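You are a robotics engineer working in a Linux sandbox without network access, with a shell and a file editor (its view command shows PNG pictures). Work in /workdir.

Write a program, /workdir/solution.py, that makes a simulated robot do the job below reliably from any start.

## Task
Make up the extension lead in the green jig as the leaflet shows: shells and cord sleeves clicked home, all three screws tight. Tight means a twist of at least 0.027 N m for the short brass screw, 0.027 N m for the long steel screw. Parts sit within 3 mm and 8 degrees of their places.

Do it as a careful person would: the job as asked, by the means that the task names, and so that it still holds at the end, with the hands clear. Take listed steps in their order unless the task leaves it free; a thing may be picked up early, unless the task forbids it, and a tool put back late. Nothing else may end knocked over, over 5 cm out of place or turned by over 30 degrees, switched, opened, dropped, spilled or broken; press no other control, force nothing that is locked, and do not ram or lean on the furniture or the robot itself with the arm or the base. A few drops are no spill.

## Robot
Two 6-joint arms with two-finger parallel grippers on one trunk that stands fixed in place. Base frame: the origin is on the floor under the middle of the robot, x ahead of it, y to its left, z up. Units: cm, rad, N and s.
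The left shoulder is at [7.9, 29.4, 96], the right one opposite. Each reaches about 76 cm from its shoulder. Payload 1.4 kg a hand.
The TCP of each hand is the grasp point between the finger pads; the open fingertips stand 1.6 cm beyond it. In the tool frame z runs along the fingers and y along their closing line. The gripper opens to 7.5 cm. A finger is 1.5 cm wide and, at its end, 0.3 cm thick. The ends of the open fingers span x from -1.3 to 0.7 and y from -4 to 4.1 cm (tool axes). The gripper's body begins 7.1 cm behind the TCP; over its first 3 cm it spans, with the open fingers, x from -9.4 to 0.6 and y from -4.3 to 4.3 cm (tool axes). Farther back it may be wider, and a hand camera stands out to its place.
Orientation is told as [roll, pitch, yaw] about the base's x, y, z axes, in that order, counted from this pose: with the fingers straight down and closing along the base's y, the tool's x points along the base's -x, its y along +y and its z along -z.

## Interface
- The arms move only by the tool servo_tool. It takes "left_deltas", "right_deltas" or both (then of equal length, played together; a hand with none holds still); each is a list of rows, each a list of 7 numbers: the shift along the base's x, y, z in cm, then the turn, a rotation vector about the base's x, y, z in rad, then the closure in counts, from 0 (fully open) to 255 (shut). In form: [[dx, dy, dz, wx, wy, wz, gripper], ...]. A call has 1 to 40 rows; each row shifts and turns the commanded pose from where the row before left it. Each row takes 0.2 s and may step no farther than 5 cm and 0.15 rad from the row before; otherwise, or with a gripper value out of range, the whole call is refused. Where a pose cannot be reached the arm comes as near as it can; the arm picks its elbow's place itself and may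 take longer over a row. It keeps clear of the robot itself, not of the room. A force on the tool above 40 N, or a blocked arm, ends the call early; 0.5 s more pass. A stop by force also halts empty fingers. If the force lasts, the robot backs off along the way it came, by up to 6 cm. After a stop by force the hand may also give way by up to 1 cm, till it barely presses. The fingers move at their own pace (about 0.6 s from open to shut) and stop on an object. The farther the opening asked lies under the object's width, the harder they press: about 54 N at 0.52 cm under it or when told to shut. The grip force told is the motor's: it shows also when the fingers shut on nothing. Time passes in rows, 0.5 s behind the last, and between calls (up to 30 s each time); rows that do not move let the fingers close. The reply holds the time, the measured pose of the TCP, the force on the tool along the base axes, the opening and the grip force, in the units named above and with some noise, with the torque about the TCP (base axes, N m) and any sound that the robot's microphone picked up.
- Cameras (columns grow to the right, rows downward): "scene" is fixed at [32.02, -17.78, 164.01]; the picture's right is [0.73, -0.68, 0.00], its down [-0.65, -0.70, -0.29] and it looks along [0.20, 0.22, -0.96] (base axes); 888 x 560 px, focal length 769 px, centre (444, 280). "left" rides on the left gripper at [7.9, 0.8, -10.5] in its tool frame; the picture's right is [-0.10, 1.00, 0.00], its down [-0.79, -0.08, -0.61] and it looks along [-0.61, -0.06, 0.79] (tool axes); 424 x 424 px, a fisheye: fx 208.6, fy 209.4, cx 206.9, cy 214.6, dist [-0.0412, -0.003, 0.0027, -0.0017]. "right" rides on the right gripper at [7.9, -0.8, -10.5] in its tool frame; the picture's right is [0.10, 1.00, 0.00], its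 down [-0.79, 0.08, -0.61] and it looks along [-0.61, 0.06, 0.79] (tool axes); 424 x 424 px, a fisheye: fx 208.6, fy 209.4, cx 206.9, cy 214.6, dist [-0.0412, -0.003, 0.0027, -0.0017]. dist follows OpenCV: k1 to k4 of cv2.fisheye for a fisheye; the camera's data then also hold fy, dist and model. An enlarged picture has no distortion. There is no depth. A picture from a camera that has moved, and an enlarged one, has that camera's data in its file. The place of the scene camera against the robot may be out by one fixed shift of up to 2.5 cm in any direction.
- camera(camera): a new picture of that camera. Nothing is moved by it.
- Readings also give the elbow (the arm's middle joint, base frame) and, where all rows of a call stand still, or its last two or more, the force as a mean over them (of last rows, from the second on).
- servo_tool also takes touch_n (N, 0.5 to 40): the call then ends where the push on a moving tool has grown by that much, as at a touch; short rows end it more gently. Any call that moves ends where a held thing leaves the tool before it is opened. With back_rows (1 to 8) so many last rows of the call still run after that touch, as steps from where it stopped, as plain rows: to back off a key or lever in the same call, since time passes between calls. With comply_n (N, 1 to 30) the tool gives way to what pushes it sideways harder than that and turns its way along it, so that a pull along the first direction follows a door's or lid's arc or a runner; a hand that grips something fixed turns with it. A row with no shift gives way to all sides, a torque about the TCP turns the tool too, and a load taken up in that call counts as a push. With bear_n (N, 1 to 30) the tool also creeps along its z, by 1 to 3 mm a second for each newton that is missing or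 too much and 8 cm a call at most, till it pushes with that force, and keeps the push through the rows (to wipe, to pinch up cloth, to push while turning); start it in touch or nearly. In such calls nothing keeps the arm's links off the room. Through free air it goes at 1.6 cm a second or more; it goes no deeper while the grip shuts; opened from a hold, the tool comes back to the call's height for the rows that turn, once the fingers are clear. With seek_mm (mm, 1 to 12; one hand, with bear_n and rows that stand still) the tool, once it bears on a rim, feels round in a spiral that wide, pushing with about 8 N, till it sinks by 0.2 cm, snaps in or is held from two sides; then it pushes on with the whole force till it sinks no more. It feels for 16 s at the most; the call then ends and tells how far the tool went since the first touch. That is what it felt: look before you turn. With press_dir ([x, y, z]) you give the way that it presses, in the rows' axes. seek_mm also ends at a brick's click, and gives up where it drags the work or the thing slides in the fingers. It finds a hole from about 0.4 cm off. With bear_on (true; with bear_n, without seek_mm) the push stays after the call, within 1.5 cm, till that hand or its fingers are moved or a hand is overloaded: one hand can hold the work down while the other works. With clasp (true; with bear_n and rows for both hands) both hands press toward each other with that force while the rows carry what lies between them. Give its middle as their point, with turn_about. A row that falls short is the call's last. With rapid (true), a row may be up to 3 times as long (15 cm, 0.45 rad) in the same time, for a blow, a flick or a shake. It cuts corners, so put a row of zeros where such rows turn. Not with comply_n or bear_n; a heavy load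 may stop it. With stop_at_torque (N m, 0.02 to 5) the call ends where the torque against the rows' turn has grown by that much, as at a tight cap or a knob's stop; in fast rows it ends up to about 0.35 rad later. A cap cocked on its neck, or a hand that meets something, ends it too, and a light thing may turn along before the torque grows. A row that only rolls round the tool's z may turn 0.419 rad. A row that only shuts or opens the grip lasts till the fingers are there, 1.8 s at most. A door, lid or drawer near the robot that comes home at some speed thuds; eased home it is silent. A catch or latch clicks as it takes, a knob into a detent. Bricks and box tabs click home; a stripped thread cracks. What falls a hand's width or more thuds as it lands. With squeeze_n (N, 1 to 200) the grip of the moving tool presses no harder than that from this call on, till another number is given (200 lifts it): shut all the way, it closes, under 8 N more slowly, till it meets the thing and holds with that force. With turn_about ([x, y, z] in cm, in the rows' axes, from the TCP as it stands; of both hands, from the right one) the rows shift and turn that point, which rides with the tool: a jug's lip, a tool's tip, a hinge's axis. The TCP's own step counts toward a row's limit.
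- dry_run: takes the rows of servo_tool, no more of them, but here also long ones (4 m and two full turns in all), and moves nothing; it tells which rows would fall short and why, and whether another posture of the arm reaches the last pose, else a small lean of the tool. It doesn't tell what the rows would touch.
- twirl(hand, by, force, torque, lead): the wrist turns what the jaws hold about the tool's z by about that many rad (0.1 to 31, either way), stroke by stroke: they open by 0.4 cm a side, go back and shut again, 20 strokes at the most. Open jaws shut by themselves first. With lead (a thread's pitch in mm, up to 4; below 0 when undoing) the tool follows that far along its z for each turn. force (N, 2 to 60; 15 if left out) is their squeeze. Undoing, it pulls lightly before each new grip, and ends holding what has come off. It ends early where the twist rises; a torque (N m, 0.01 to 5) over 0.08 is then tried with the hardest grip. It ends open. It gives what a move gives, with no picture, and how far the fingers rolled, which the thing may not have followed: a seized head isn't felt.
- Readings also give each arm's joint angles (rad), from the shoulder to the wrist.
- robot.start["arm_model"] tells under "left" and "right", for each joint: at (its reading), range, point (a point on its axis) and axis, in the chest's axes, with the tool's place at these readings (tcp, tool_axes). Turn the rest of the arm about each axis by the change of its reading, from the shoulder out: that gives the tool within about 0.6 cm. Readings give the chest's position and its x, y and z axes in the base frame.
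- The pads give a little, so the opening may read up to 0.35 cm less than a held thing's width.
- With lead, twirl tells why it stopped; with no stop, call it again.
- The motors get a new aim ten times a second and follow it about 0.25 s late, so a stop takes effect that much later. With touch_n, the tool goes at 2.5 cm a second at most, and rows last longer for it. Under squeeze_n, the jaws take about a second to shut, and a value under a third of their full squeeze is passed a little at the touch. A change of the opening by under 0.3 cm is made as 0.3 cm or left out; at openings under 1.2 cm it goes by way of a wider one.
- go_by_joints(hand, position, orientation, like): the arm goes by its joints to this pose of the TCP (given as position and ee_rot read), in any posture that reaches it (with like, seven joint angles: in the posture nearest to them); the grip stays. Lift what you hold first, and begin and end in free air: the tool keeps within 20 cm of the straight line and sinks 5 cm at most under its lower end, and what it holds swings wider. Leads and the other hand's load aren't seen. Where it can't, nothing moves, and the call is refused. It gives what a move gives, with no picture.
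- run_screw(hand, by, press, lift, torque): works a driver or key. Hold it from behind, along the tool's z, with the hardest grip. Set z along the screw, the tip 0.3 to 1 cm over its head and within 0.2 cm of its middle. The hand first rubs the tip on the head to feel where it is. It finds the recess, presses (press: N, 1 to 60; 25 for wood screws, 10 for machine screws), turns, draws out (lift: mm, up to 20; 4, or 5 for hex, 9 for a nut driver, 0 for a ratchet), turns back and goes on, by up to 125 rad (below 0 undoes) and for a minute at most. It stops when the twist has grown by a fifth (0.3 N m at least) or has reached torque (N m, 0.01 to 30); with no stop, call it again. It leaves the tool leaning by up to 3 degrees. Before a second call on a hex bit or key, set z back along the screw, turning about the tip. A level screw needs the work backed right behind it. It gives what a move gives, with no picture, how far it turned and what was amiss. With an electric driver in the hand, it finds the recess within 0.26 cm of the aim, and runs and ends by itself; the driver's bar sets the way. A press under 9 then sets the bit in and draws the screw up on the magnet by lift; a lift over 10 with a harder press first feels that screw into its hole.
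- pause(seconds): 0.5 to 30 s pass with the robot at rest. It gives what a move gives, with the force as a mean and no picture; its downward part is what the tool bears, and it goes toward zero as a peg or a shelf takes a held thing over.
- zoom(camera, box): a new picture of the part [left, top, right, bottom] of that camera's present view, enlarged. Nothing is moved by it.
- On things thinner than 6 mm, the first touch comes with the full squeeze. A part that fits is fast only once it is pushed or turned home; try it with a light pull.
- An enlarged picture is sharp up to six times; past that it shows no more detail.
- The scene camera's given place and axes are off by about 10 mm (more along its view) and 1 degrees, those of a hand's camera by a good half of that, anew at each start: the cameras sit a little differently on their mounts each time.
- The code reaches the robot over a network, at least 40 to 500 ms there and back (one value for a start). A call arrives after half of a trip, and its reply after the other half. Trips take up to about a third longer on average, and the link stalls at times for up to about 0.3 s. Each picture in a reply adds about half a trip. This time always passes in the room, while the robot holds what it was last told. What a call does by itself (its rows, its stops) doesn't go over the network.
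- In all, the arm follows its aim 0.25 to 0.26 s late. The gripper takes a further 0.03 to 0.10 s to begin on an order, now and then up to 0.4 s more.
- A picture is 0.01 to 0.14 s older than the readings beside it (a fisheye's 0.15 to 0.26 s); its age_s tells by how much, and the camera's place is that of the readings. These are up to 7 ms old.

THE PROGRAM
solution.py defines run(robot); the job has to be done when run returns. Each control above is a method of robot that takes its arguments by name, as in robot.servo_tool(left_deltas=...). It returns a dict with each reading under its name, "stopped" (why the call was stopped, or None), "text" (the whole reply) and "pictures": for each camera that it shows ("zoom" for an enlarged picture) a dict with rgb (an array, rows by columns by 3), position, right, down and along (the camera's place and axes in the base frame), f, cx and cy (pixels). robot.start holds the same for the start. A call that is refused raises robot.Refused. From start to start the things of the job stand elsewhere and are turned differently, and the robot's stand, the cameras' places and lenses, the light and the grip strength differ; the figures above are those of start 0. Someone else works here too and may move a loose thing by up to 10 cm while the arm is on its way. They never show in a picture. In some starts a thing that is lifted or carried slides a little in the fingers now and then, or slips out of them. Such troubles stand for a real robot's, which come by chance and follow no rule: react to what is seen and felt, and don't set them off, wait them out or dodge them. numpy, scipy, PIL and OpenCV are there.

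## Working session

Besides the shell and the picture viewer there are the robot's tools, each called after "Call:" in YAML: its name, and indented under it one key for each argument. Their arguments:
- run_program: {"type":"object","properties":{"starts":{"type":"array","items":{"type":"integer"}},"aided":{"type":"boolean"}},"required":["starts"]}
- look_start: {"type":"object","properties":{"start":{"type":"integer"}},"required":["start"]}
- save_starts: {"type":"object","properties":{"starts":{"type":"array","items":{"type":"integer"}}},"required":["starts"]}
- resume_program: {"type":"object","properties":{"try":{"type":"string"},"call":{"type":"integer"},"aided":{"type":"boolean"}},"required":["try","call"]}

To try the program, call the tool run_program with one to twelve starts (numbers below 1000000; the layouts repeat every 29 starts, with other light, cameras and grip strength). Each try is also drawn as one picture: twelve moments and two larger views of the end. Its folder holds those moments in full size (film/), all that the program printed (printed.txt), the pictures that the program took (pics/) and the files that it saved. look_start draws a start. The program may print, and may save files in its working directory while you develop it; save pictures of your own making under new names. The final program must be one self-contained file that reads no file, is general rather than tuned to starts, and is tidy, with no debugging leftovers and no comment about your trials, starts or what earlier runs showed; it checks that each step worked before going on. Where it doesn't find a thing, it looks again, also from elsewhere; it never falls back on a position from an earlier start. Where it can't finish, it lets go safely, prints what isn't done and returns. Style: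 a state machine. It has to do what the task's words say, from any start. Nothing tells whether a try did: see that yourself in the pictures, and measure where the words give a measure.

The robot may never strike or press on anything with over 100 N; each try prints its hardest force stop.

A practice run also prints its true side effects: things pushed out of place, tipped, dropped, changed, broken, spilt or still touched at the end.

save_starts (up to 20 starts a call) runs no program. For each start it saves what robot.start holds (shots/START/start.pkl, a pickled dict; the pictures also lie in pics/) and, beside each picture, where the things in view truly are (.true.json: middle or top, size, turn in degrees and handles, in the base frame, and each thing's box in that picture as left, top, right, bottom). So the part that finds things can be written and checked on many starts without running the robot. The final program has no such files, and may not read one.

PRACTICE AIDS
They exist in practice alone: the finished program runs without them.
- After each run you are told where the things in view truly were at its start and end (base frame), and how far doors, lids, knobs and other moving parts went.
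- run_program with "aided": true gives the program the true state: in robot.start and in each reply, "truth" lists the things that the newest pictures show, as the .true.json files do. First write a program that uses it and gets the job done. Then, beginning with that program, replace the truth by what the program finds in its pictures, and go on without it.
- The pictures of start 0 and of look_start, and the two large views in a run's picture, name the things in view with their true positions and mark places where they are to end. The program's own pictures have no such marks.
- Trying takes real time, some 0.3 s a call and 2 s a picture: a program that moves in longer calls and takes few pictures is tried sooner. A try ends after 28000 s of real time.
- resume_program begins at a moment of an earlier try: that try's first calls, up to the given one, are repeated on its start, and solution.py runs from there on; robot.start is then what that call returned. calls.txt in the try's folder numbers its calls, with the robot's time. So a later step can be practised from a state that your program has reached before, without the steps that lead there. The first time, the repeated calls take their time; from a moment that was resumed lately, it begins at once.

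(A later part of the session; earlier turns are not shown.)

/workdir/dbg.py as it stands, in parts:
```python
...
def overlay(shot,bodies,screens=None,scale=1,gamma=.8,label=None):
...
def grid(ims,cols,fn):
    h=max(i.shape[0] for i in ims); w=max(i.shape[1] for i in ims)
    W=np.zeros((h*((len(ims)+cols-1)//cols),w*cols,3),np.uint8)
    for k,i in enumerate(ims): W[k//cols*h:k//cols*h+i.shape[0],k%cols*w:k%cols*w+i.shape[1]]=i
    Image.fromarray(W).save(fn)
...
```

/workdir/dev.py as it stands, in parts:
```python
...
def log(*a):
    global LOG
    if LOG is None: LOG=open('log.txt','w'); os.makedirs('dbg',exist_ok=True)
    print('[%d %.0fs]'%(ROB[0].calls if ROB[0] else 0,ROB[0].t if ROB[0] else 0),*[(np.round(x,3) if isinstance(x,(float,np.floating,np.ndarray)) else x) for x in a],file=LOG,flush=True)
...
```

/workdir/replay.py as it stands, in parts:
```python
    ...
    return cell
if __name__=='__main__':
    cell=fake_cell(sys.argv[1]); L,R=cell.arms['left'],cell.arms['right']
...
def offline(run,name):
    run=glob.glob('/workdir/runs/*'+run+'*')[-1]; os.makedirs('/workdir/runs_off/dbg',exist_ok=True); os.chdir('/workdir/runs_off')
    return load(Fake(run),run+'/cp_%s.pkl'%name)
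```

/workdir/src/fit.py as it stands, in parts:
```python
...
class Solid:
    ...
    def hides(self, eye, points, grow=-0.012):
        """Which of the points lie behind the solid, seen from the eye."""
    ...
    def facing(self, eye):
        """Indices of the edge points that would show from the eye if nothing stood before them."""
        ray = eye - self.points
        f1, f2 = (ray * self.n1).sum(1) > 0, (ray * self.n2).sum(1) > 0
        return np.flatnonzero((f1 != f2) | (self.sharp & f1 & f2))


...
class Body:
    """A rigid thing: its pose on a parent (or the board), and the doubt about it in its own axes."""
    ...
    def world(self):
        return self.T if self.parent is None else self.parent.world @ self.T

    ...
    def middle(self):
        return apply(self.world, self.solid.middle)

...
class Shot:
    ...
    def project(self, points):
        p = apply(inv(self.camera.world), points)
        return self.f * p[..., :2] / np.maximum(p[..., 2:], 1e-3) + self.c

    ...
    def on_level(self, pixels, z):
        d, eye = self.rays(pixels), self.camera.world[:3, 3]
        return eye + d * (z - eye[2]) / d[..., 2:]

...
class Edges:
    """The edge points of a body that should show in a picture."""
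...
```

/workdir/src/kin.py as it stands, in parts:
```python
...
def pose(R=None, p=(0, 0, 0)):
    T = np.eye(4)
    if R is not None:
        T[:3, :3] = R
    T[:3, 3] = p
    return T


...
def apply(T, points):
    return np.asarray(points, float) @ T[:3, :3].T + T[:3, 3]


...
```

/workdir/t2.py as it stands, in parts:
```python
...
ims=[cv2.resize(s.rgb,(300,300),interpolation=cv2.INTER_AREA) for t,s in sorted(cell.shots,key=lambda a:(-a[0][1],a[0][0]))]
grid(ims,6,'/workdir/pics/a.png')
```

Call:
run_program:
  starts: [0,1,3,4,6,7,8,9,10,11,12,13]

```text
start 0: the program ran to its end; ended at 168 s after 87 calls; force stops 0; side effects: none; picture: runs/029_start0/film.png
truly, at the start (base frame, cm): brass prong middle [51.5, 6.3, 73.3], turned 98.0 degrees; brass contact rail middle [49.3, 27.2, 72.2], turned 156.0 degrees; brass prong middle [46.6, 7.3, 73.3], turned 139.0 degrees; brass contact rail middle [48.4, 12.8, 73.5], turned 2.0 degrees; white lower shell middle [60.8, 4.5, 74.0], turned -90.0 degrees; cream lower shell middle [61.0, 13.5, 74.0], turned -90.0 degrees; white upper shell middle [54.6, 4.5, 74.0], turned -90.0 degrees; cream upper shell middle [54.3, 13.5, 73.6], turned -90.0 degrees; white cord sleeve middle [57.0, -21.1, 74.0], turned -90.0 degrees; black cord sleeve middle [51.2, -21.6, 74.0], turned -90.0 degrees; long steel screw middle [55.1, 21.5, 73.2], turned 63.0 degrees; long steel screw middle [42.3, 21.3, 72.2], turned 157.0 degrees; yellow flat screwdriver middle [60.1, 21.8, 79.7], turned -90.0 degrees; green jig middle [53.8, -7.0, 74.4], turned -90.0 degrees; lead work board middle [53.8, -10.0, 74.6], turned -90.0 degrees; short grey cord middle [53.8, -34.6, 73.3]
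truly, at the end (base frame, cm): brass prong middle [51.5, 6.3, 73.3], turned 98.0 degrees; brass contact rail middle [49.3, 27.2, 72.2], turned 156.0 degrees; brass prong middle [46.6, 7.3, 73.3], turned 139.0 degrees; brass contact rail middle [48.4, 12.8, 73.5], turned 2.0 degrees; white lower shell middle [60.8, 4.5, 74.0], turned -90.0 degrees; cream lower shell middle [61.0, 13.5, 74.0], turned -90.0 degrees; white upper shell middle [54.6, 4.5, 74.0], turned -90.0 degrees; cream upper shell middle [54.3, 13.5, 73.6], turned -90.0 degrees; white cord sleeve middle [57.0, -21.1, 74.0], turned -90.0 degrees; black cord sleeve middle [51.2, -21.6, 74.0], turned -90.0 degrees; long steel screw middle [42.3, 21.3, 72.2], turned 157.0 degrees; green jig middle [53.8, -7.0, 74.4], turned -90.0 degrees; lead work board middle [53.8, -10.0, 74.6], turned -90.0 degrees; yellow flat screwdriver middle [60.1, 21.8, 79.7], turned -90.0 degrees; white plug middle [74.7, 15.0, 73.7], turned 85.0 degrees; extension lead leaflet middle [77.5, -10.8, 84.4], turned -90.0 degrees

start 1: the program ran to its end; ended at 199 s after 87 calls; force stops 0; side effects: none; picture: runs/029_start1/film.png
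truly, at the start (base frame, cm): brass prong middle [49.4, 12.2, 73.3], turned 104.0 degrees; brass contact rail middle [48.8, 18.5, 74.3], turned -90.0 degrees; brass prong middle [45.7, 12.9, 73.3], turned -6.0 degrees; brass contact rail middle [54.1, 24.3, 73.5], turned 20.0 degrees; white lower shell middle [60.8, 9.5, 74.0], turned -90.0 degrees; cream lower shell middle [61.0, 18.5, 74.0], turned -90.0 degrees; white upper shell middle [54.6, 9.5, 74.0], turned -90.0 degrees; cream upper shell middle [57.1, 34.3, 73.1], turned 90.0 degrees; white cord sleeve middle [57.0, -16.1, 74.0], turned -90.0 degrees; black cord sleeve middle [51.2, -16.6, 74.0], turned -90.0 degrees; short brass screw middle [48.8, 24.6, 73.2], turned -109.0 degrees; long steel screw middle [46.1, 32.0, 72.2], turned 13.0 degrees; green jig middle [53.8, -2.0, 74.4], turned -90.0 degrees; yellow flat screwdriver middle [60.1, 26.8, 79.7], turned -90.0 degrees; lead work board middle [53.8, -5.0, 74.6], turned -90.0 degrees; short grey cord middle [53.8, -29.6, 73.3]
truly, at the end (base frame, cm): brass contact rail middle [48.8, 18.5, 74.3], turned -90.0 degrees; brass prong middle [45.7, 12.9, 73.3], turned -6.0 degrees; brass contact rail middle [54.1, 24.3, 73.5], turned 20.0 degrees; white lower shell middle [60.8, 9.5, 74.0], turned -90.0 degrees; cream lower shell middle [61.0, 18.5, 74.0], turned -90.0 degrees; white upper shell middle [54.6, 9.5, 74.0], turned -90.0 degrees; cream upper shell middle [57.1, 34.3, 73.1], turned 90.0 degrees; white cord sleeve middle [57.0, -16.1, 74.0], turned -90.0 degrees; black cord sleeve middle [51.2, -16.6, 74.0], turned -90.0 degrees; long steel screw middle [50.0, 36.2, 72.2], turned -16.0 degrees; green jig middle [53.8, -2.0, 74.4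], turned -90.0 degrees; lead work board middle [53.8, -5.0, 74.6], turned -90.0 degrees; yellow flat screwdriver middle [60.1, 26.8, 79.7], turned -90.0 degrees; short grey cord middle [53.8, -29.6, 73.3]; extension lead leaflet middle [77.5, -5.8, 84.4], turned -90.0 degrees; white plug middle [74.7, 20.0, 73.7], turned 85.0 degrees

start 3: the program ran to its end; ended at 168 s after 89 calls; force stops 0; side effects: none; picture: runs/029_start3/film.png
truly, at the start (base frame, cm): brass prong middle [37.3, -1.7, 73.3], turned 66.0 degrees; brass contact rail middle [34.1, 21.4, 72.5], turned 55.0 degrees; brass prong middle [32.1, 1.3, 72.2], turned 105.0 degrees; brass contact rail middle [45.5, 12.0, 73.5], turned -78.0 degrees; white lower shell middle [50.8, -5.5, 74.0], turned -90.0 degrees; cream lower shell middle [51.0, 3.5, 74.0], turned -90.0 degrees; white upper shell middle [44.6, -5.5, 74.0], turned -90.0 degrees; cream upper shell middle [44.3, 3.5, 73.6], turned -90.0 degrees; white cord sleeve middle [47.0, -31.1, 74.0], turned -90.0 degrees; black cord sleeve middle [41.2, -31.6, 74.0], turned -90.0 degrees; long steel screw middle [40.4, 1.7, 73.2], turned -164.0 degrees; green jig middle [43.8, -17.0, 74.4], turned -90.0 degrees; lead work board middle [43.8, -20.0, 74.6], turned -90.0 degrees; yellow flat screwdriver middle [50.1, 11.8, 79.7], turned -90.0 degrees; short grey cord middle [43.8, -44.6, 73.3]; extension lead leaflet middle [67.5, -20.8, 84.4], turned -90.0 degrees
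truly, at the end (base frame, cm): brass prong middle [37.3, -1.7, 73.3], turned 66.0 degrees; brass contact rail middle [34.1, 21.4, 72.5], turned 55.0 degrees; brass prong middle [32.1, 1.3, 72.2], turned 105.0 degrees; brass contact rail middle [45.5, 12.0, 73.5], turned -78.0 degrees; white lower shell middle [50.8, -5.5, 74.0], turned -90.0 degrees; cream lower shell middle [51.0, 3.5, 74.0], turned -90.0 degrees; white upper shell middle [44.6, -5.5, 74.0], turned -90.0 degrees; cream upper shell middle [44.3, 3.5, 73.6], turned -90.0 degrees; white cord sleeve middle [47.0, -31.1, 74.0], turned -90.0 degrees; black cord sleeve middle [41.2, -31.6, 74.0], turned -90.0 degrees; long steel screw middle [40.4, 1.7, 73.2], turned -164.0 degrees; yellow flat screwdriver middle [50.1, 11.8, 79.7], turned -90.0 degrees; green jig middle [43.8, -17.0, 74.4], turned -90.0 degrees; lead work board middle [43.8, -20.0, 74.6], turned -90.0 degrees; orange tester screwdriver middle [58.0, 15.1, 72.6], turned -12.0 degrees; extension lead leaflet middle [67.5, -20.8, 84.4], turned -90.0 degrees

start 4: the program ran to its end; ended at 171 s after 84 calls; force stops 0; side effects: none; picture: runs/029_start4/film.png
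truly, at the start (base frame, cm): brass prong middle [31.4, 4.7, 72.2], turned -56.0 degrees; brass contact rail middle [36.9, 6.6, 73.5], turned -91.0 degrees; brass prong middle [31.4, -9.3, 72.3], turned -33.0 degrees; brass contact rail middle [37.6, 17.2, 72.2], turned 166.0 degrees; white lower shell middle [50.8, -5.5, 74.0], turned -90.0 degrees; cream lower shell middle [51.0, 3.5, 74.0], turned -90.0 degrees; white upper shell middle [44.6, -5.5, 74.0], turned -90.0 degrees; cream upper shell middle [43.5, 2.9, 73.6], turned -52.0 degrees; white cord sleeve middle [47.0, -31.1, 74.0], turned -90.0 degrees; black cord sleeve middle [41.2, -31.6, 74.0], turned -90.0 degrees; long steel screw middle [34.4, 10.7, 73.2], turned -153.0 degrees; green jig middle [43.8, -17.0, 74.4], turned -90.0 degrees; lead work board middle [43.8, -20.0, 74.6], turned -90.0 degrees; yellow flat screwdriver middle [50.1, 11.8, 79.7], turned -90.0 degrees; extension lead leaflet middle [66.2, -21.4, 84.4], turned -88.0 degrees; short grey cord middle [43.8, -44.6, 73.3]
truly, at the end (base frame, cm): brass prong middle [31.4, 4.7, 72.2], turned -56.0 degrees; brass contact rail middle [36.9, 6.6, 73.5], turned -91.0 degrees; brass prong middle [31.4, -9.3, 72.3], turned -33.0 degrees; brass contact rail middle [37.6, 17.2, 72.2], turned 166.0 degrees; white lower shell middle [50.8, -5.5, 74.0], turned -90.0 degrees; cream lower shell middle [51.0, 3.5, 74.0], turned -90.0 degrees; white upper shell middle [44.6, -5.5, 74.0], turned -90.0 degrees; cream upper shell middle [43.5, 2.9, 73.6], turned -52.0 degrees; white cord sleeve middle [47.0, -31.1, 74.0], turned -90.0 degrees; black cord sleeve middle [41.2, -31.6, 74.0], turned -90.0 degrees; short brass screw middle [40.0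, 9.6, 73.2], turned 115.0 degrees; long steel screw middle [34.4, 10.7, 73.2], turned -153.0 degrees; long steel screw middle [43.8, 27.5, 72.2], turned 104.0 degrees; green jig middle [43.8, -17.0, 74.4], turned -90.0 degrees; lead work board middle [43.8, -20.0, 74.6], turned -90.0 degrees; yellow flat screwdriver middle [50.1, 11.8, 79.7], turned -90.0 degrees

start 6: the program ran to its end; ended at 172 s after 90 calls; force stops 0; side effects: none; picture: runs/029_start6/film.png
truly, at the start (base frame, cm): brass prong middle [49.0, 11.7, 73.3], turned -158.0 degrees; brass contact rail middle [49.5, 27.2, 74.4], turned -123.0 degrees; brass prong middle [44.8, 2.8, 73.3], turned -60.0 degrees; brass contact rail middle [55.7, 35.7, 72.5], turned 84.0 degrees; white lower shell middle [60.8, 9.5, 74.0], turned -90.0 degrees; cream lower shell middle [61.0, 18.5, 74.0], turned -90.0 degrees; white upper shell middle [54.6, 9.5, 74.0], turned -90.0 degrees; cream upper shell middle [54.3, 18.5, 73.6], turned -90.0 degrees; white cord sleeve middle [57.0, -16.1, 74.0], turned -90.0 degrees; black cord sleeve middle [51.2, -16.6, 74.0], turned -90.0 degrees; yellow flat screwdriver middle [60.1, 26.8, 79.7], turned -90.0 degrees; green jig middle [53.8, -2.0, 74.4], turned -90.0 degrees; lead work board middle [53.8, -5.0, 74.6], turned -90.0 degrees; short grey cord middle [53.8, -29.6, 73.3]
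truly, at the end (base frame, cm): brass prong middle [49.0, 11.7, 73.3], turned -158.0 degrees; brass contact rail middle [49.5, 27.2, 74.4], turned -123.0 degrees; brass prong middle [44.8, 2.8, 73.3], turned -60.0 degrees; brass contact rail middle [55.7, 35.7, 72.5], turned 84.0 degrees; white lower shell middle [60.8, 9.5, 74.0], turned -90.0 degrees; cream lower shell middle [61.0, 18.5, 74.0], turned -90.0 degrees; white upper shell middle [54.6, 9.5, 74.0], turned -90.0 degrees; cream upper shell middle [54.3, 18.5, 73.6], turned -90.0 degrees; white cord sleeve middle [57.0, -16.1, 74.0], turned -90.0 degrees; black cord sleeve middle [51.2, -16.6, 74.0], turned -90.0 degrees; yellow flat screwdriver middle [60.1, 26.8, 79.7], turned -90.0 degrees; green jig middle [53.8, -2.0, 74.4], turned -90.0 degrees; lead work board middle [53.8, -5.0, 74.6], turned -90.0 degrees; white plug middle [74.7, 20.0, 73.7], turned 85.0 degrees; orange tester screwdriver middle [68.0, 30.1, 72.6], turned -12.0 degrees; white plug middle [72.8, 24.1, 73.3], turned -151.0 degrees

start 7: the program ran to its end; ended at 187 s after 87 calls; force stops 0; side effects: none; picture: runs/029_start7/film.png
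truly, at the start (base frame, cm): brass prong middle [45.1, 3.6, 73.8], turned 152.0 degrees; brass contact rail middle [46.4, 11.0, 73.5], turned 75.0 degrees; brass prong middle [45.1, -1.6, 73.3], turned -96.0 degrees; brass contact rail middle [43.8, 31.0, 72.5], turned 37.0 degrees; white lower shell middle [60.8, 4.5, 74.0], turned -90.0 degrees; cream lower shell middle [61.0, 13.5, 74.0], turned -90.0 degrees; white upper shell middle [54.6, 4.5, 74.0], turned -90.0 degrees; cream upper shell middle [54.3, 13.5, 73.6], turned -90.0 degrees; white cord sleeve middle [57.0, -21.1, 74.0], turned -90.0 degrees; black cord sleeve middle [51.2, -21.6, 74.0], turned -90.0 degrees; short brass screw middle [59.0, 32.1, 72.2], turned -176.0 degrees; long steel screw middle [43.9, 25.7, 72.2], turned 144.0 degrees; long steel screw middle [55.2, 29.7, 72.2], turned -60.0 degrees; green jig middle [53.8, -7.0, 74.4], turned -90.0 degrees; lead work board middle [53.8, -10.0, 74.6], turned -90.0 degrees; yellow flat screwdriver middle [60.1, 21.8, 79.7], turned -90.0 degrees
truly, at the end (base frame, cm): brass prong middle [45.1, 3.6, 73.8], turned 152.0 degrees; brass contact rail middle [46.4, 11.0, 73.5], turned 75.0 degrees; brass prong middle [45.1, -1.6, 73.3], turned -96.0 degrees; brass contact rail middle [43.8, 31.0, 72.5], turned 37.0 degrees; white lower shell middle [60.8, 4.5, 74.0], turned -90.0 degrees; cream lower shell middle [61.0, 13.5, 74.0], turned -90.0 degrees; white upper shell middle [54.6, 4.5, 74.0], turned -90.0 degrees; cream upper shell middle [54.3, 13.5, 73.6], turned -90.0 degrees; white cord sleeve middle [57.0, -21.1, 74.0], turned -90.0 degrees; black cord sleeve middle [51.2, -21.6, 74.0], turned -90.0 degrees; short brass screw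 middle [59.0, 32.1, 72.2], turned -176.0 degrees; long steel screw middle [43.9, 25.7, 72.2], turned 144.0 degrees; long steel screw middle [55.2, 29.7, 72.2], turned -60.0 degrees; green jig middle [53.8, -7.0, 74.4], turned -90.0 degrees; lead work board middle [53.8, -10.0, 74.6], turned -90.0 degrees; yellow flat screwdriver middle [60.1, 21.8, 79.7], turned -90.0 degrees

start 8: the program ran to its end; ended at 146 s after 84 calls; force stops 0; side effects: none; picture: runs/029_start8/film.png
truly, at the start (base frame, cm): brass prong middle [37.3, -1.1, 73.3], turned 70.0 degrees; brass contact rail middle [42.0, 11.7, 73.5], turned -115.0 degrees; brass prong middle [32.7, -4.7, 72.9], turned 174.0 degrees; brass contact rail middle [35.3, 8.5, 74.3], turned -90.0 degrees; white lower shell middle [50.8, -0.5, 74.0], turned -90.0 degrees; cream lower shell middle [51.0, 8.5, 74.0], turned -90.0 degrees; white upper shell middle [44.6, -0.5, 74.0], turned -90.0 degrees; cream upper shell middle [36.6, 35.2, 72.6], turned -64.0 degrees; white cord sleeve middle [47.0, -26.1, 74.0], turned -90.0 degrees; black cord sleeve middle [41.2, -26.6, 74.0], turned -90.0 degrees; long steel screw middle [46.7, 9.9, 73.2], turned -123.0 degrees; long steel screw middle [38.5, 9.8, 73.2], turned -76.0 degrees; yellow flat screwdriver middle [50.1, 16.8, 79.7], turned -90.0 degrees; green jig middle [43.8, -12.0, 74.4], turned -90.0 degrees; lead work board middle [43.8, -15.0, 74.6], turned -90.0 degrees; short grey cord middle [43.8, -39.6, 73.3]
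truly, at the end (base frame, cm): brass prong middle [37.3, -1.1, 73.3], turned 70.0 degrees; brass contact rail middle [42.0, 11.7, 73.5], turned -115.0 degrees; brass prong middle [32.7, -4.7, 72.9], turned 174.0 degrees; brass contact rail middle [35.3, 8.5, 74.3], turned -90.0 degrees; white lower shell middle [50.8, -0.5, 74.0], turned -90.0 degrees; cream lower shell middle [51.0, 8.5, 74.0], turned -90.0 degrees; white upper shell middle [44.6, -0.5, 74.0], turned -90.0 degrees; cream upper shell middle [36.6, 35.2, 72.6], turned -64.0 degrees; white cord sleeve middle [47.0, -26.1, 74.0], turned -90.0 degrees; black cord sleeve middle [41.2, -26.6, 74.0], turned -90.0 degrees; long steel screw middle [46.7, 9.9, 73.2], turned -123.0 degrees; green jig middle [43.8, -12.0, 74.4], turned -90.0 degrees; lead work board middle [43.8, -15.0, 74.6], turned -90.0 degrees; short grey cord middle [43.8, -39.6, 73.3]; yellow flat screwdriver middle [50.1, 16.8, 79.7], turned -90.0 degrees; extension lead leaflet middle [66.1, -16.2, 84.4], turned -91.0 degrees

start 9: the program ran to its end; ended at 199 s after 93 calls; force stops 0; side effects: none; picture: runs/029_start9/film.png
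truly, at the start (base frame, cm): brass prong middle [41.7, 2.9, 72.3], turned 133.0 degrees; brass contact rail middle [53.1, 25.3, 73.5], turned -128.0 degrees; brass prong middle [62.9, 5.9, 73.3], turned 174.0 degrees; brass contact rail middle [45.3, 18.5, 74.3], turned -90.0 degrees; white lower shell middle [60.8, 9.5, 74.0], turned -90.0 degrees; cream lower shell middle [61.0, 18.5, 74.0], turned -90.0 degrees; white upper shell middle [54.6, 9.5, 74.0], turned -90.0 degrees; cream upper shell middle [49.7, 31.8, 73.2], turned 166.0 degrees; white cord sleeve middle [57.0, -16.1, 74.0], turned -90.0 degrees; black cord sleeve middle [51.2, -16.6, 74.0], turned -90.0 degrees; short brass screw middle [47.0, 15.7, 73.2], turned 148.0 degrees; long steel screw middle [43.3, 19.5, 73.2], turned 106.0 degrees; long steel screw middle [50.6, 19.0, 73.2], turned -112.0 degrees; yellow flat screwdriver middle [60.1, 26.8, 79.7], turned -90.0 degrees; green jig middle [53.8, -2.0, 74.4], turned -90.0 degrees; lead work board middle [53.8, -5.0, 74.6], turned -90.0 degrees
truly, at the end (base frame, cm): brass prong middle [41.7, 2.9, 72.3], turned 133.0 degrees; brass contact rail middle [53.1, 25.3, 73.5], turned -128.0 degrees; brass prong middle [62.9, 5.9, 73.3], turned 174.0 degrees; brass contact rail middle [45.3, 18.5, 74.3], turned -90.0 degrees; white lower shell middle [60.8, 9.5, 74.0], turned -90.0 degrees; cream lower shell middle [61.0, 18.5, 74.0], turned -90.0 degrees; white upper shell middle [54.6, 9.5, 74.0], turned -90.0 degrees; cream upper shell middle [49.7, 31.8, 73.2], turned 166.0 degrees; white cord sleeve middle [57.0, -16.1, 74.0], turned -90.0 degrees; black cord sleeve middle [51.2, -16.6, 74.0], turned -90.0 degrees; short brass screw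 middle [47.0, 15.7, 73.2], turned 148.0 degrees; long steel screw middle [43.3, 19.5, 73.2], turned 106.0 degrees; long steel screw middle [50.6, 19.0, 73.2], turned -112.0 degrees; yellow flat screwdriver middle [60.1, 26.8, 79.7], turned -90.0 degrees; green jig middle [53.8, -2.0, 74.4], turned -90.0 degrees; lead work board middle [53.8, -5.0, 74.6], turned -90.0 degrees

start 10: the program ran to its end; ended at 157 s after 87 calls; force stops 0; side effects: none; picture: runs/029_start10/film.png
truly, at the start (base frame, cm): brass prong middle [39.0, 4.7, 73.3], turned -122.0 degrees; brass contact rail middle [44.3, 35.7, 72.5], turned -88.0 degrees; brass prong middle [36.9, 25.2, 72.3], turned -70.0 degrees; brass contact rail middle [44.4, 26.5, 74.4], turned -170.0 degrees; white lower shell middle [55.8, 9.5, 74.0], turned -90.0 degrees; cream lower shell middle [56.0, 18.5, 74.0], turned -90.0 degrees; white upper shell middle [49.6, 9.5, 74.0], turned -90.0 degrees; cream upper shell middle [49.3, 18.5, 73.6], turned -90.0 degrees; white cord sleeve middle [52.0, -16.1, 74.0], turned -90.0 degrees; black cord sleeve middle [46.2, -16.6, 74.0], turned -90.0 degrees; long steel screw middle [45.5, 22.9, 73.2], turned -77.0 degrees; green jig middle [48.8, -2.0, 74.4], turned -90.0 degrees; lead work board middle [48.8, -5.0, 74.6], turned -90.0 degrees; short grey cord middle [48.8, -29.6, 73.3]; extension cord middle [43.2, 58.2, 67.3]; pliers handle middle [54.7, 69.4, 81.0], turned to 0.0 degrees (shut 0.0, open 36.0)
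truly, at the end (base frame, cm): brass prong middle [39.0, 4.7, 73.3], turned -122.0 degrees; brass contact rail middle [44.3, 35.7, 72.5], turned -88.0 degrees; brass contact rail middle [44.4, 26.5, 74.4], turned -170.0 degrees; white lower shell middle [55.8, 9.5, 74.0], turned -90.0 degrees; cream lower shell middle [56.0, 18.5, 74.0], turned -90.0 degrees; white upper shell middle [49.6, 9.5, 74.0], turned -90.0 degrees; cream upper shell middle [49.3, 18.5, 73.6], turned -90.0 degrees; white cord sleeve middle [52.0, -16.1, 74.0], turned -90.0 degrees; black cord sleeve middle [46.2, -16.6, 74.0], turned -90.0 degrees; green jig middle [48.8, -2.0, 74.4], turned -90.0 degrees; lead work board middle [48.8, -5.0, 74.6], turned -90.0 degrees; yellow flat screwdriver middle [55.1, 26.8, 79.7], turned -90.0 degrees; extension lead leaflet middle [72.5, -5.8, 84.4], turned -90.0 degrees; short grey cord middle [48.8, -29.6, 73.3]; white plug middle [67.8, 24.1, 73.3], turned -151.0 degrees; orange tester screwdriver middle [63.0, 30.1, 72.6], turned -12.0 degrees
truly, parts that move: pliers handle turns from 0 (shut) to 36 (open) degrees: 0 at the start, 0 to 0 on the way, 0 at the end

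start 11: the program ran to its end; ended at 222 s after 90 calls; force stops 0; side effects: none; picture: runs/029_start11/film.png
truly, at the start (base frame, cm): brass prong middle [55.7, -1.1, 73.3], turned 134.0 degrees; brass contact rail middle [56.7, 8.6, 73.5], turned -96.0 degrees; brass prong middle [42.4, 16.3, 72.3], turned -48.0 degrees; brass contact rail middle [47.0, 0.8, 73.5], turned 138.0 degrees; white lower shell middle [60.8, -5.5, 74.0], turned -90.0 degrees; cream lower shell middle [61.0, 3.5, 74.0], turned -90.0 degrees; white upper shell middle [54.6, -5.5, 74.0], turned -90.0 degrees; cream upper shell middle [52.9, 23.3, 72.6], turned -151.0 degrees; white cord sleeve middle [57.0, -31.1, 74.0], turned -90.0 degrees; black cord sleeve middle [51.2, -31.6, 74.0], turned -90.0 degrees; long steel screw middle [46.4, 13.6, 73.2], turned -49.0 degrees; pliers handle middle [59.7, 54.4, 81.0], turned to 0.0 degrees (shut 0.0, open 36.0); steel pliers middle [60.2, 53.2, 80.9], turned -90.0 degrees; extension cord middle [48.2, 43.2, 67.3]; black screwdriver middle [61.6, 62.0, 81.4], turned 95.0 degrees; insulating tape roll middle [66.4, 57.1, 81.4], turned -70.0 degrees
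truly, at the end (base frame, cm): brass prong middle [55.7, -1.1, 73.3], turned 134.0 degrees; brass contact rail middle [56.7, 8.6, 73.5], turned -96.0 degrees; brass prong middle [42.4, 16.3, 72.3], turned -48.0 degrees; brass contact rail middle [47.0, 0.8, 73.5], turned 138.0 degrees; white lower shell middle [60.8, -5.5, 74.0], turned -90.0 degrees; cream lower shell middle [61.0, 3.5, 74.0], turned -90.0 degrees; white upper shell middle [54.6, -5.5, 74.0], turned -90.0 degrees; cream upper shell middle [52.9, 23.3, 72.6], turned -151.0 degrees; white cord sleeve middle [57.0, -31.1, 74.0], turned -90.0 degrees; black cord sleeve middle [51.2, -31.6, 74.0], turned -90.0 degrees; long steel screw middle [46.4, 13.6, 73.2], turned -49.0 degrees; green jig middle [53.8, -17.0, 74.4], turned -90.0 degrees; lead work board middle [53.8, -20.0, 74.6], turned -90.0 degrees; yellow flat screwdriver middle [60.1, 11.8, 79.7], turned -90.0 degrees; three-way socket block middle [68.7, 27.3, 73.0], turned -171.0 degrees; plug cover middle [68.3, 37.0, 73.1], turned 48.0 degrees
truly, parts that move: pliers handle turns from 0 (shut) to 36 (open) degrees: 0 at the start, 0 to 0 on the way, 0 at the end

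start 12: the program ran to its end; ended at 177 s after 89 calls; force stops 0; side effects: none; picture: runs/029_start12/film.png
truly, at the start (base frame, cm): brass prong middle [42.6, -3.2, 72.3], turned 98.0 degrees; brass contact rail middle [46.0, 14.5, 73.5], turned -176.0 degrees; brass prong middle [46.3, -0.5, 73.8], turned 112.0 degrees; brass contact rail middle [47.1, 26.1, 72.5], turned 115.0 degrees; white lower shell middle [60.8, -0.5, 74.0], turned -90.0 degrees; cream lower shell middle [61.0, 8.5, 74.0], turned -90.0 degrees; white upper shell middle [54.6, -0.5, 74.0], turned -90.0 degrees; cream upper shell middle [54.3, 8.5, 73.6], turned -90.0 degrees; white cord sleeve middle [57.0, -26.1, 74.0], turned -90.0 degrees; black cord sleeve middle [51.2, -26.6, 74.0], turned -90.0 degrees; short brass screw middle [57.2, 15.9, 73.2], turned -159.0 degrees; long steel screw middle [53.8, 22.1, 72.2], turned 135.0 degrees; long steel screw middle [57.6, 29.3, 72.2], turned 101.0 degrees; yellow flat screwdriver middle [60.1, 16.8, 79.7], turned -90.0 degrees; green jig middle [53.8, -12.0, 74.4], turned -90.0 degrees; lead work board middle [53.8, -15.0, 74.6], turned -90.0 degrees
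truly, at the end (base frame, cm): brass prong middle [42.6, -3.2, 72.3], turned 98.0 degrees; brass contact rail middle [46.0, 14.5, 73.5], turned -176.0 degrees; brass prong middle [46.3, -0.5, 73.8], turned 112.0 degrees; brass contact rail middle [47.1, 26.1, 72.5], turned 115.0 degrees; white lower shell middle [60.8, -0.5, 74.0], turned -90.0 degrees; cream lower shell middle [61.0, 8.5, 74.0], turned -90.0 degrees; white upper shell middle [54.6, -0.5, 74.0], turned -90.0 degrees; cream upper shell middle [54.3, 8.5, 73.6], turned -90.0 degrees; white cord sleeve middle [57.0, -26.1, 74.0], turned -90.0 degrees; black cord sleeve middle [51.2, -26.6, 74.0], turned -90.0 degrees; short brass screw middle [57.2, 15.9, 73.2], turned -159.0 degrees; long steel screw middle [53.8, 22.1, 72.2], turned 135.0 degrees; long steel screw middle [57.6, 29.3, 72.2], turned 101.0 degrees; yellow flat screwdriver middle [60.1, 16.8, 79.7], turned -90.0 degrees; green jig middle [53.8, -12.0, 74.4], turned -90.0 degrees; lead work board middle [53.8, -15.0, 74.6], turned -90.0 degrees

start 13: the program ran to its end; ended at 166 s after 86 calls; force stops 0; side effects: none; picture: runs/029_start13/film.png
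truly, at the start (base frame, cm): brass prong middle [52.1, 3.1, 73.3], turned 13.0 degrees; brass contact rail middle [46.1, 21.7, 72.9], turned 117.0 degrees; brass contact rail middle [52.8, 27.1, 72.5], turned 12.0 degrees; white lower shell middle [60.8, -0.5, 74.0], turned -90.0 degrees; cream lower shell middle [61.0, 8.5, 74.0], turned -90.0 degrees; white upper shell middle [54.6, -0.5, 74.0], turned -90.0 degrees; cream upper shell middle [51.5, 29.1, 72.6], turned 11.0 degrees; white cord sleeve middle [57.0, -26.1, 74.0], turned -90.0 degrees; black cord sleeve middle [51.2, -26.6, 74.0], turned -90.0 degrees; short brass screw middle [52.2, 7.8, 73.2], turned 160.0 degrees; long steel screw middle [54.4, 6.0, 73.2], turned -65.0 degrees; yellow flat screwdriver middle [60.1, 16.8, 79.7], turned -90.0 degrees; green jig middle [53.8, -12.0, 74.4], turned -90.0 degrees; lead work board middle [53.8, -15.0, 74.6], turned -90.0 degrees; orange tester screwdriver middle [68.0, 20.1, 72.6], turned -12.0 degrees; short grey cord middle [53.8, -39.6, 73.3]
truly, at the end (base frame, cm): brass prong middle [52.1, 3.1, 73.3], turned 13.0 degrees; brass contact rail middle [46.1, 21.7, 72.9], turned 117.0 degrees; brass prong middle [41.9, -7.2, 72.3], turned 87.0 degrees; brass contact rail middle [52.8, 27.1, 72.5], turned 12.0 degrees; white lower shell middle [60.8, -0.5, 74.0], turned -90.0 degrees; cream lower shell middle [61.0, 8.5, 74.0], turned -90.0 degrees; white upper shell middle [54.6, -0.5, 74.0], turned -90.0 degrees; cream upper shell middle [51.5, 29.1, 72.6], turned 11.0 degrees; white cord sleeve middle [57.0, -26.1, 74.0], turned -90.0 degrees; black cord sleeve middle [51.2, -26.6, 74.0], turned -90.0 degrees; short brass screw middle [52.2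, 7.8, 73.2], turned 160.0 degrees; long steel screw middle [56.9, 15.6, 73.2], turned 165.0 degrees; long steel screw middle [54.4, 6.0, 73.2], turned -65.0 degrees; yellow flat screwdriver middle [60.1, 16.8, 79.7], turned -90.0 degrees; green jig middle [53.8, -12.0, 74.4], turned -90.0 degrees; lead work board middle [53.8, -15.0, 74.6], turned -90.0 degrees
```

```bash
cd /workdir; for d in runs/029*; do echo $d $(grep -E 'camera|board' $d/log.txt | awk '{print $6}' | tr '\n' ' ') '| low:' $(grep look $d/log.txt | awk '{split($6,a,"/"); if (a[1]<0.5) printf "%s:%s ", $4,$6}') $(grep real $d/log.txt | tail -1); done
```

```text
runs/029_start0 0.63/0.54/0.65 0.66 0.68/0.44/0.72 0.58 | low: [87 167s] real 196.656
runs/029_start1 0.68/0.52/0.67 0.61 0.70/0.49/0.74 0.63 | low: #14:0.44/0.69 [87 196s] real 237.157
runs/029_start10 0.63/0.54/0.61 0.60 0.74/0.51/0.73 0.62 | low: [87 156s] real 212.673
runs/029_start11 0.64/0.50/0.75 0.61 0.70/0.60/0.76 0.65 | low: [90 220s] real 234.656
runs/029_start12 0.68/0.51/0.51 0.55 0.73/0.50/0.73 0.62 | low: [89 176s] real 202.786
runs/029_start13 0.73/0.50/0.66 0.59 0.74/0.58/0.78 0.65 | low: #17:0.49 [86 164s] real 199.607
runs/029_start3 0.64/0.51/0.56 0.67 0.69/0.50/0.78 0.72 | low: [89 167s] real 223.105
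runs/029_start4 0.60/0.54/0.60 0.71 0.63/0.47/0.74 0.72 | low: [84 168s] real 219.199
runs/029_start6 0.61/0.52/0.50 0.62 0.65/0.53/0.69 0.64 | low: [90 171s] real 227.763
runs/029_start7 0.58/0.60/0.57 0.55 0.66/0.59/0.74 0.61 | low: [87 185s] real 229.022
runs/029_start8 0.67/0.62/0.63 0.69 0.69/0.43/0.71 0.68 | low: [84 145s] real 202.3
runs/029_start9 0.65/0.50/0.69 0.57 0.77/0.50/0.74 0.58 | low: #14:0.48/0.66 [93 198s] real 205.039
```

```bash
cd /workdir
cat > src/detect.py <<'EOF'
from cell import *

# ---------------------------------------------------------------- finding loose parts in a picture

SIDE, OVER = rx(np.pi / 2), rx(np.pi)
RESTS = {
    "prong": (ry(-0.16), SIDE, SIDE.T, OVER), "rail": (np.eye(3), SIDE, OVER),
    "steel screw": (ry(-np.pi / 2 - 0.09),), "brass screw": (ry(-np.pi / 2 - 0.11),),
    "cream upper shell": (np.eye(3), OVER),
}


def lying(kind, R):
    """The pose of a part, turned like that, that lies on a level place with its middle over the origin."""
    solid = SOLIDS[kind]
    return pose(R, -np.r_[(R @ solid.middle)[:2], (solid.corners @ R[2]).min()])


def silhouette(shot, pieces, grow=0):
    mask = np.zeros(shot.rgb.shape[:2], np.uint8)
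    back = inv(shot.camera.world)
    for corners in pieces:
        if apply(back, corners)[:, 2].min() > 1:
            cv2.fillConvexPoly(mask, cv2.convexHull(np.round(shot.project(corners) * 4).astype(np.int32)), 1, shift=2)
    return cv2.dilate(mask, cv2.getStructuringElement(cv2.MORPH_ELLIPSE, (2 * grow + 1,) * 2))


def placed(*bodies):
    return [apply(body.world, piece) for body in bodies for piece in body.solid.pieces]


def bins(normals):
    return np.round(np.arctan2(normals[:, 1], normals[:, 0]) / np.pi * 8).astype(int) % 8


def strange_edges(shot, outlined, covered):
    """At half size, for each of eight directions: the edges of the picture that no known thing accounts for."""
    gx, gy = (cv2.Sobel(shot.image, cv2.CV_32F, *d, ksize=3) / 8 for d in ((1, 0), (0, 1)))
    xx, xy, yy = (cv2.GaussianBlur((a * b).sum(2), (0, 0), 1.0) for a, b in ((gx, gx), (gx, gy), (gy, gy)))
    total = xx + yy + 2 * EDGE_CONTRAST ** 2
    known = np.zeros((8, *total.shape), np.uint8)
    for body in outlined:
        e = Edges(shot, body, outlined + covered, 3000)
        u, v = np.round(e.pixels).astype(int).T
        for k in (-1, 0, 1):
            known[(bins(e.normals) + k) % 8, v, u] = 1
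    hidden, maps = silhouette(shot, placed(*covered), 4), []
    for k, angle in enumerate(np.arange(8) * np.pi / 4):
        match = np.maximum((xx - yy) * np.cos(angle) + 2 * xy * np.sin(angle), 0) / total
        match = np.where(cv2.dilate(known[k], np.ones((7, 7), np.uint8)) | hidden, 0.03, match ** 2).astype(np.float32)
        maps.append(np.sqrt(cv2.GaussianBlur(match, (0, 0), 2.0)[::2, ::2]))
    return np.array(maps)


def template(shot, solid, T, count=70):
    """Some of the solid's edge points in the picture, about its middle's: offsets, direction bins and weights."""
    eye = apply(inv(T), shot.camera.world[:3, 3])
    index = solid.facing(eye)
    index = index[np.linspace(0, len(index) - 1, min(len(index), 2 * count)).astype(int)]
    index = index[~solid.hides(eye, solid.points[index])]
    points = apply(T, solid.points[index])
    pixels = shot.project(points)
    t = shot.project(points + 0.01 * solid.tangents[index] @ T[:3, :3].T) - pixels
    weights = np.linalg.norm(t, axis=1) * solid.weights[index]
    ray = eye - solid.points[index]
    weights *= np.where(((ray * solid.n1[index]).sum(1) > 0) == ((ray * solid.n2[index]).sum(1) > 0), 0.4, 1)
    return pixels - shot.project(apply(T, solid.middle)), bins(np.c_[-t[:, 1], t[:, 0]]), weights / weights.sum()


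def matches(shot, maps, kind, tile, span, count):
    """The best few (score, pixel of the middle, rotation) for a kind of part within a span (cm) of the tile's middle."""
    solid, pad = SOLIDS[kind], 110
    corners = shot.project(tile + box(-span, span, -span, span, 0, 0)) / 2
    low, high = (np.clip(c, 0, maps.shape[1]).astype(int) for c in (corners.min(0), corners.max(0)))
    maps = np.pad(maps, ((0, 0), (pad, pad), (pad, pad)), constant_values=0.15)
    turn = np.pi if kind in ("rail", "cream upper shell") else 2 * np.pi
    steps = int(turn * solid.radius / 0.33)
    best, which, tried = np.zeros((high - low)[::-1], np.float32), np.zeros((high - low)[::-1], int), []
    if not best.size:
        return []
    for R, yaw in product(RESTS[kind], np.arange(steps) * turn / steps):
        offsets, directions, weights = template(shot, solid, pose(rz(yaw), tile) @ lying(kind, R))
        score = np.zeros_like(best)
        for (u, v), k, w in zip(np.clip(np.round(offsets / 2), -pad, pad).astype(int) + low + pad, directions, weights):
            cv2.scaleAdd(maps[k, v:v + best.shape[0], u:u + best.shape[1]], w, score, score)
        which[score > best] = len(tried)
        np.maximum(best, score, out=best)
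        tried.append(rz(yaw) @ R)
    peaks = np.argwhere(best >= cv2.dilate(best, np.ones((13, 13), np.uint8)))
    peaks = sorted(map(tuple, peaks), key=lambda p: -best[p])[:count]
    return [(float(best[p]), 2.0 * (low + p[::-1]), tried[which[p]]) for p in peaks]
EOF
cat > t3.py <<'EOF'
from replay import *
from detect import *
def cands(run):
    cell=offline(run,'scan'); out=[]; t0=time.time()
    for tile,shot in cell.shots:
        maps=strange_edges(shot,[cell.board,cell.jig],cell.parts+shot.hands)
        for kind in RESTS:
            for s,px,R in matches(shot,maps,kind,tile,4.3,3): out.append((s,kind,px,R,shot))
    print(run,time.time()-t0)
    return cell,out
if __name__=='__main__':
    rows=[]
    for run in sys.argv[1:]:
        cell,out=cands(run)
        for kind,n in (('prong',4),('rail',3),('steel screw',4),('brass screw',3),('cream upper shell',1)):
            got=[]
            for s,k,px,R,shot in sorted([o for o in out if o[1]==kind],key=lambda o:-o[0]):
                p=shot.on_level(px,0.2)
                if any(np.linalg.norm(p-g)<1.3 for g in got): continue
                got.append(p); b=Body(pose(R,p-R@SOLIDS[k].middle),SOLIDS[k]); im=overlay(shot,[b]); h=int(28*(b.solid.radius+.8))
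                im=cv2.resize(cv2.getRectSubPix(im,(2*h,2*h),tuple(map(float,px))),(120,120),interpolation=cv2.INTER_AREA); cv2.putText(im,'%s %.2f'%(k[:2],s),(2,12),0,.45,(0,255,0),1); rows.append(im)
                if len(got)==n: break
    grid(rows,15,'/workdir/pics/a.png')
EOF
python3 t3.py 028_start2 028_start5 029_start0 029_start3 029_start4 029_start6 029_start7
```

```text
028_start2 14.306217670440674
028_start5 15.484987497329712
029_start0 16.32925033569336
029_start3 18.402661323547363
029_start4 20.387204885482788
029_start6 15.84516167640686
029_start7 14.074091911315918
```

View /workdir/pics/a.png

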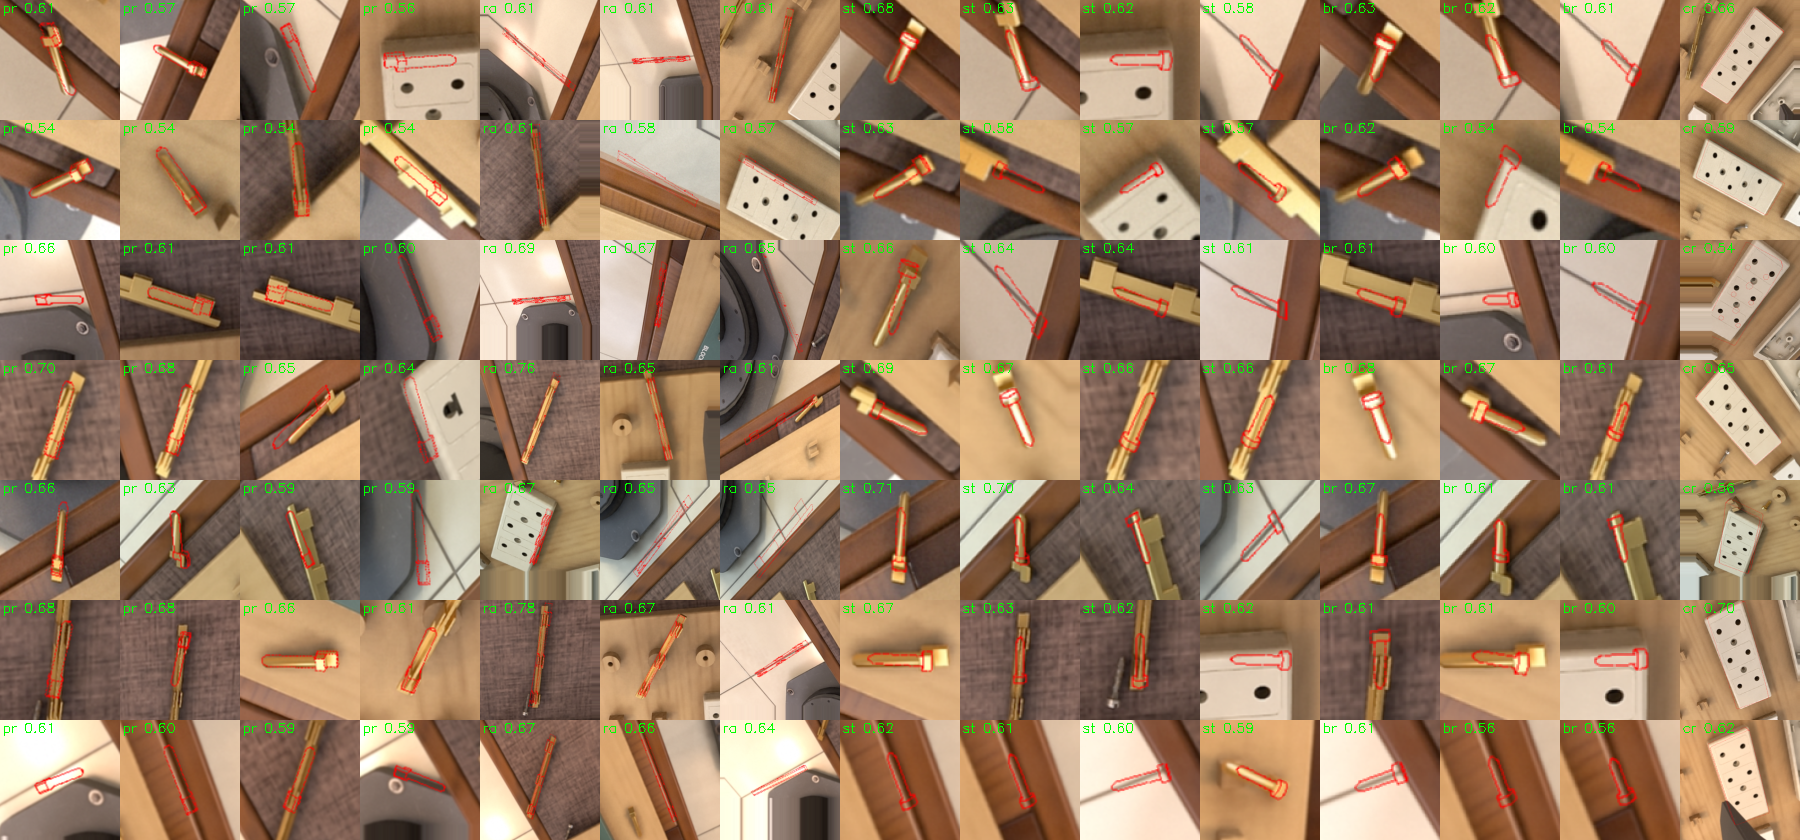

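```bash
cd /workdir; cat > t4.py <<'EOF'
from replay import *
from detect import *
def colour(shot):
    im=np.log(cv2.resize(cv2.GaussianBlur(shot.rgb.astype(np.float32),(0,0),1.0),None,fx=.5,fy=.5,interpolation=cv2.INTER_AREA)+25)
    return im@np.array([[.33,1.2,.9],[.33,0,-1.8],[.33,-1.2,.9]],np.float32)
def odd(c,r):
    r=int(r); p=cv2.copyMakeBorder(c,r,r,r,r,cv2.BORDER_REFLECT); n=len(c); best=np.full(c.shape[:2],9,np.float32)
    for a in np.arange(0,2*np.pi,2.2/r):
        u,v=int(round(r+r*np.cos(a))),int(round(r+r*np.sin(a))); d=c-p[v:v+n,u:u+n]
        np.minimum(best,cv2.transform(d*d,np.ones((1,3))),out=best)
    return np.sqrt(best)
if __name__=='__main__':
  ims=[]
  for run,ts in (('028_start2',[(-36,-2),(-28,6),(-28,-10),(-20,-10)]),('029_start0',[(-28,-2),(-12,-2),(-28,-10),(-36,-2)]),('029_start8',[(-20,-2),(-20,6)]),('029_start6',[(-36,-2),(-28,-2)])):
    cell=offline(run,'scan')
    for tile,shot in cell.shots:
        if tuple(tile[:2]) in ts:
            t=time.time(); o=odd(colour(shot),14*1.7); print(time.time()-t)
            ims+=[cv2.resize(shot.rgb,(300,300),interpolation=cv2.INTER_AREA),cv2.resize(np.repeat(np.clip(o*1000,0,255).astype(np.uint8)[...,None],3,2),(300,300))]
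  grid(ims,6,'/workdir/pics/a.png')
EOF
python3 t4.py | tail -1
```

```text
0.016238689422607422
```

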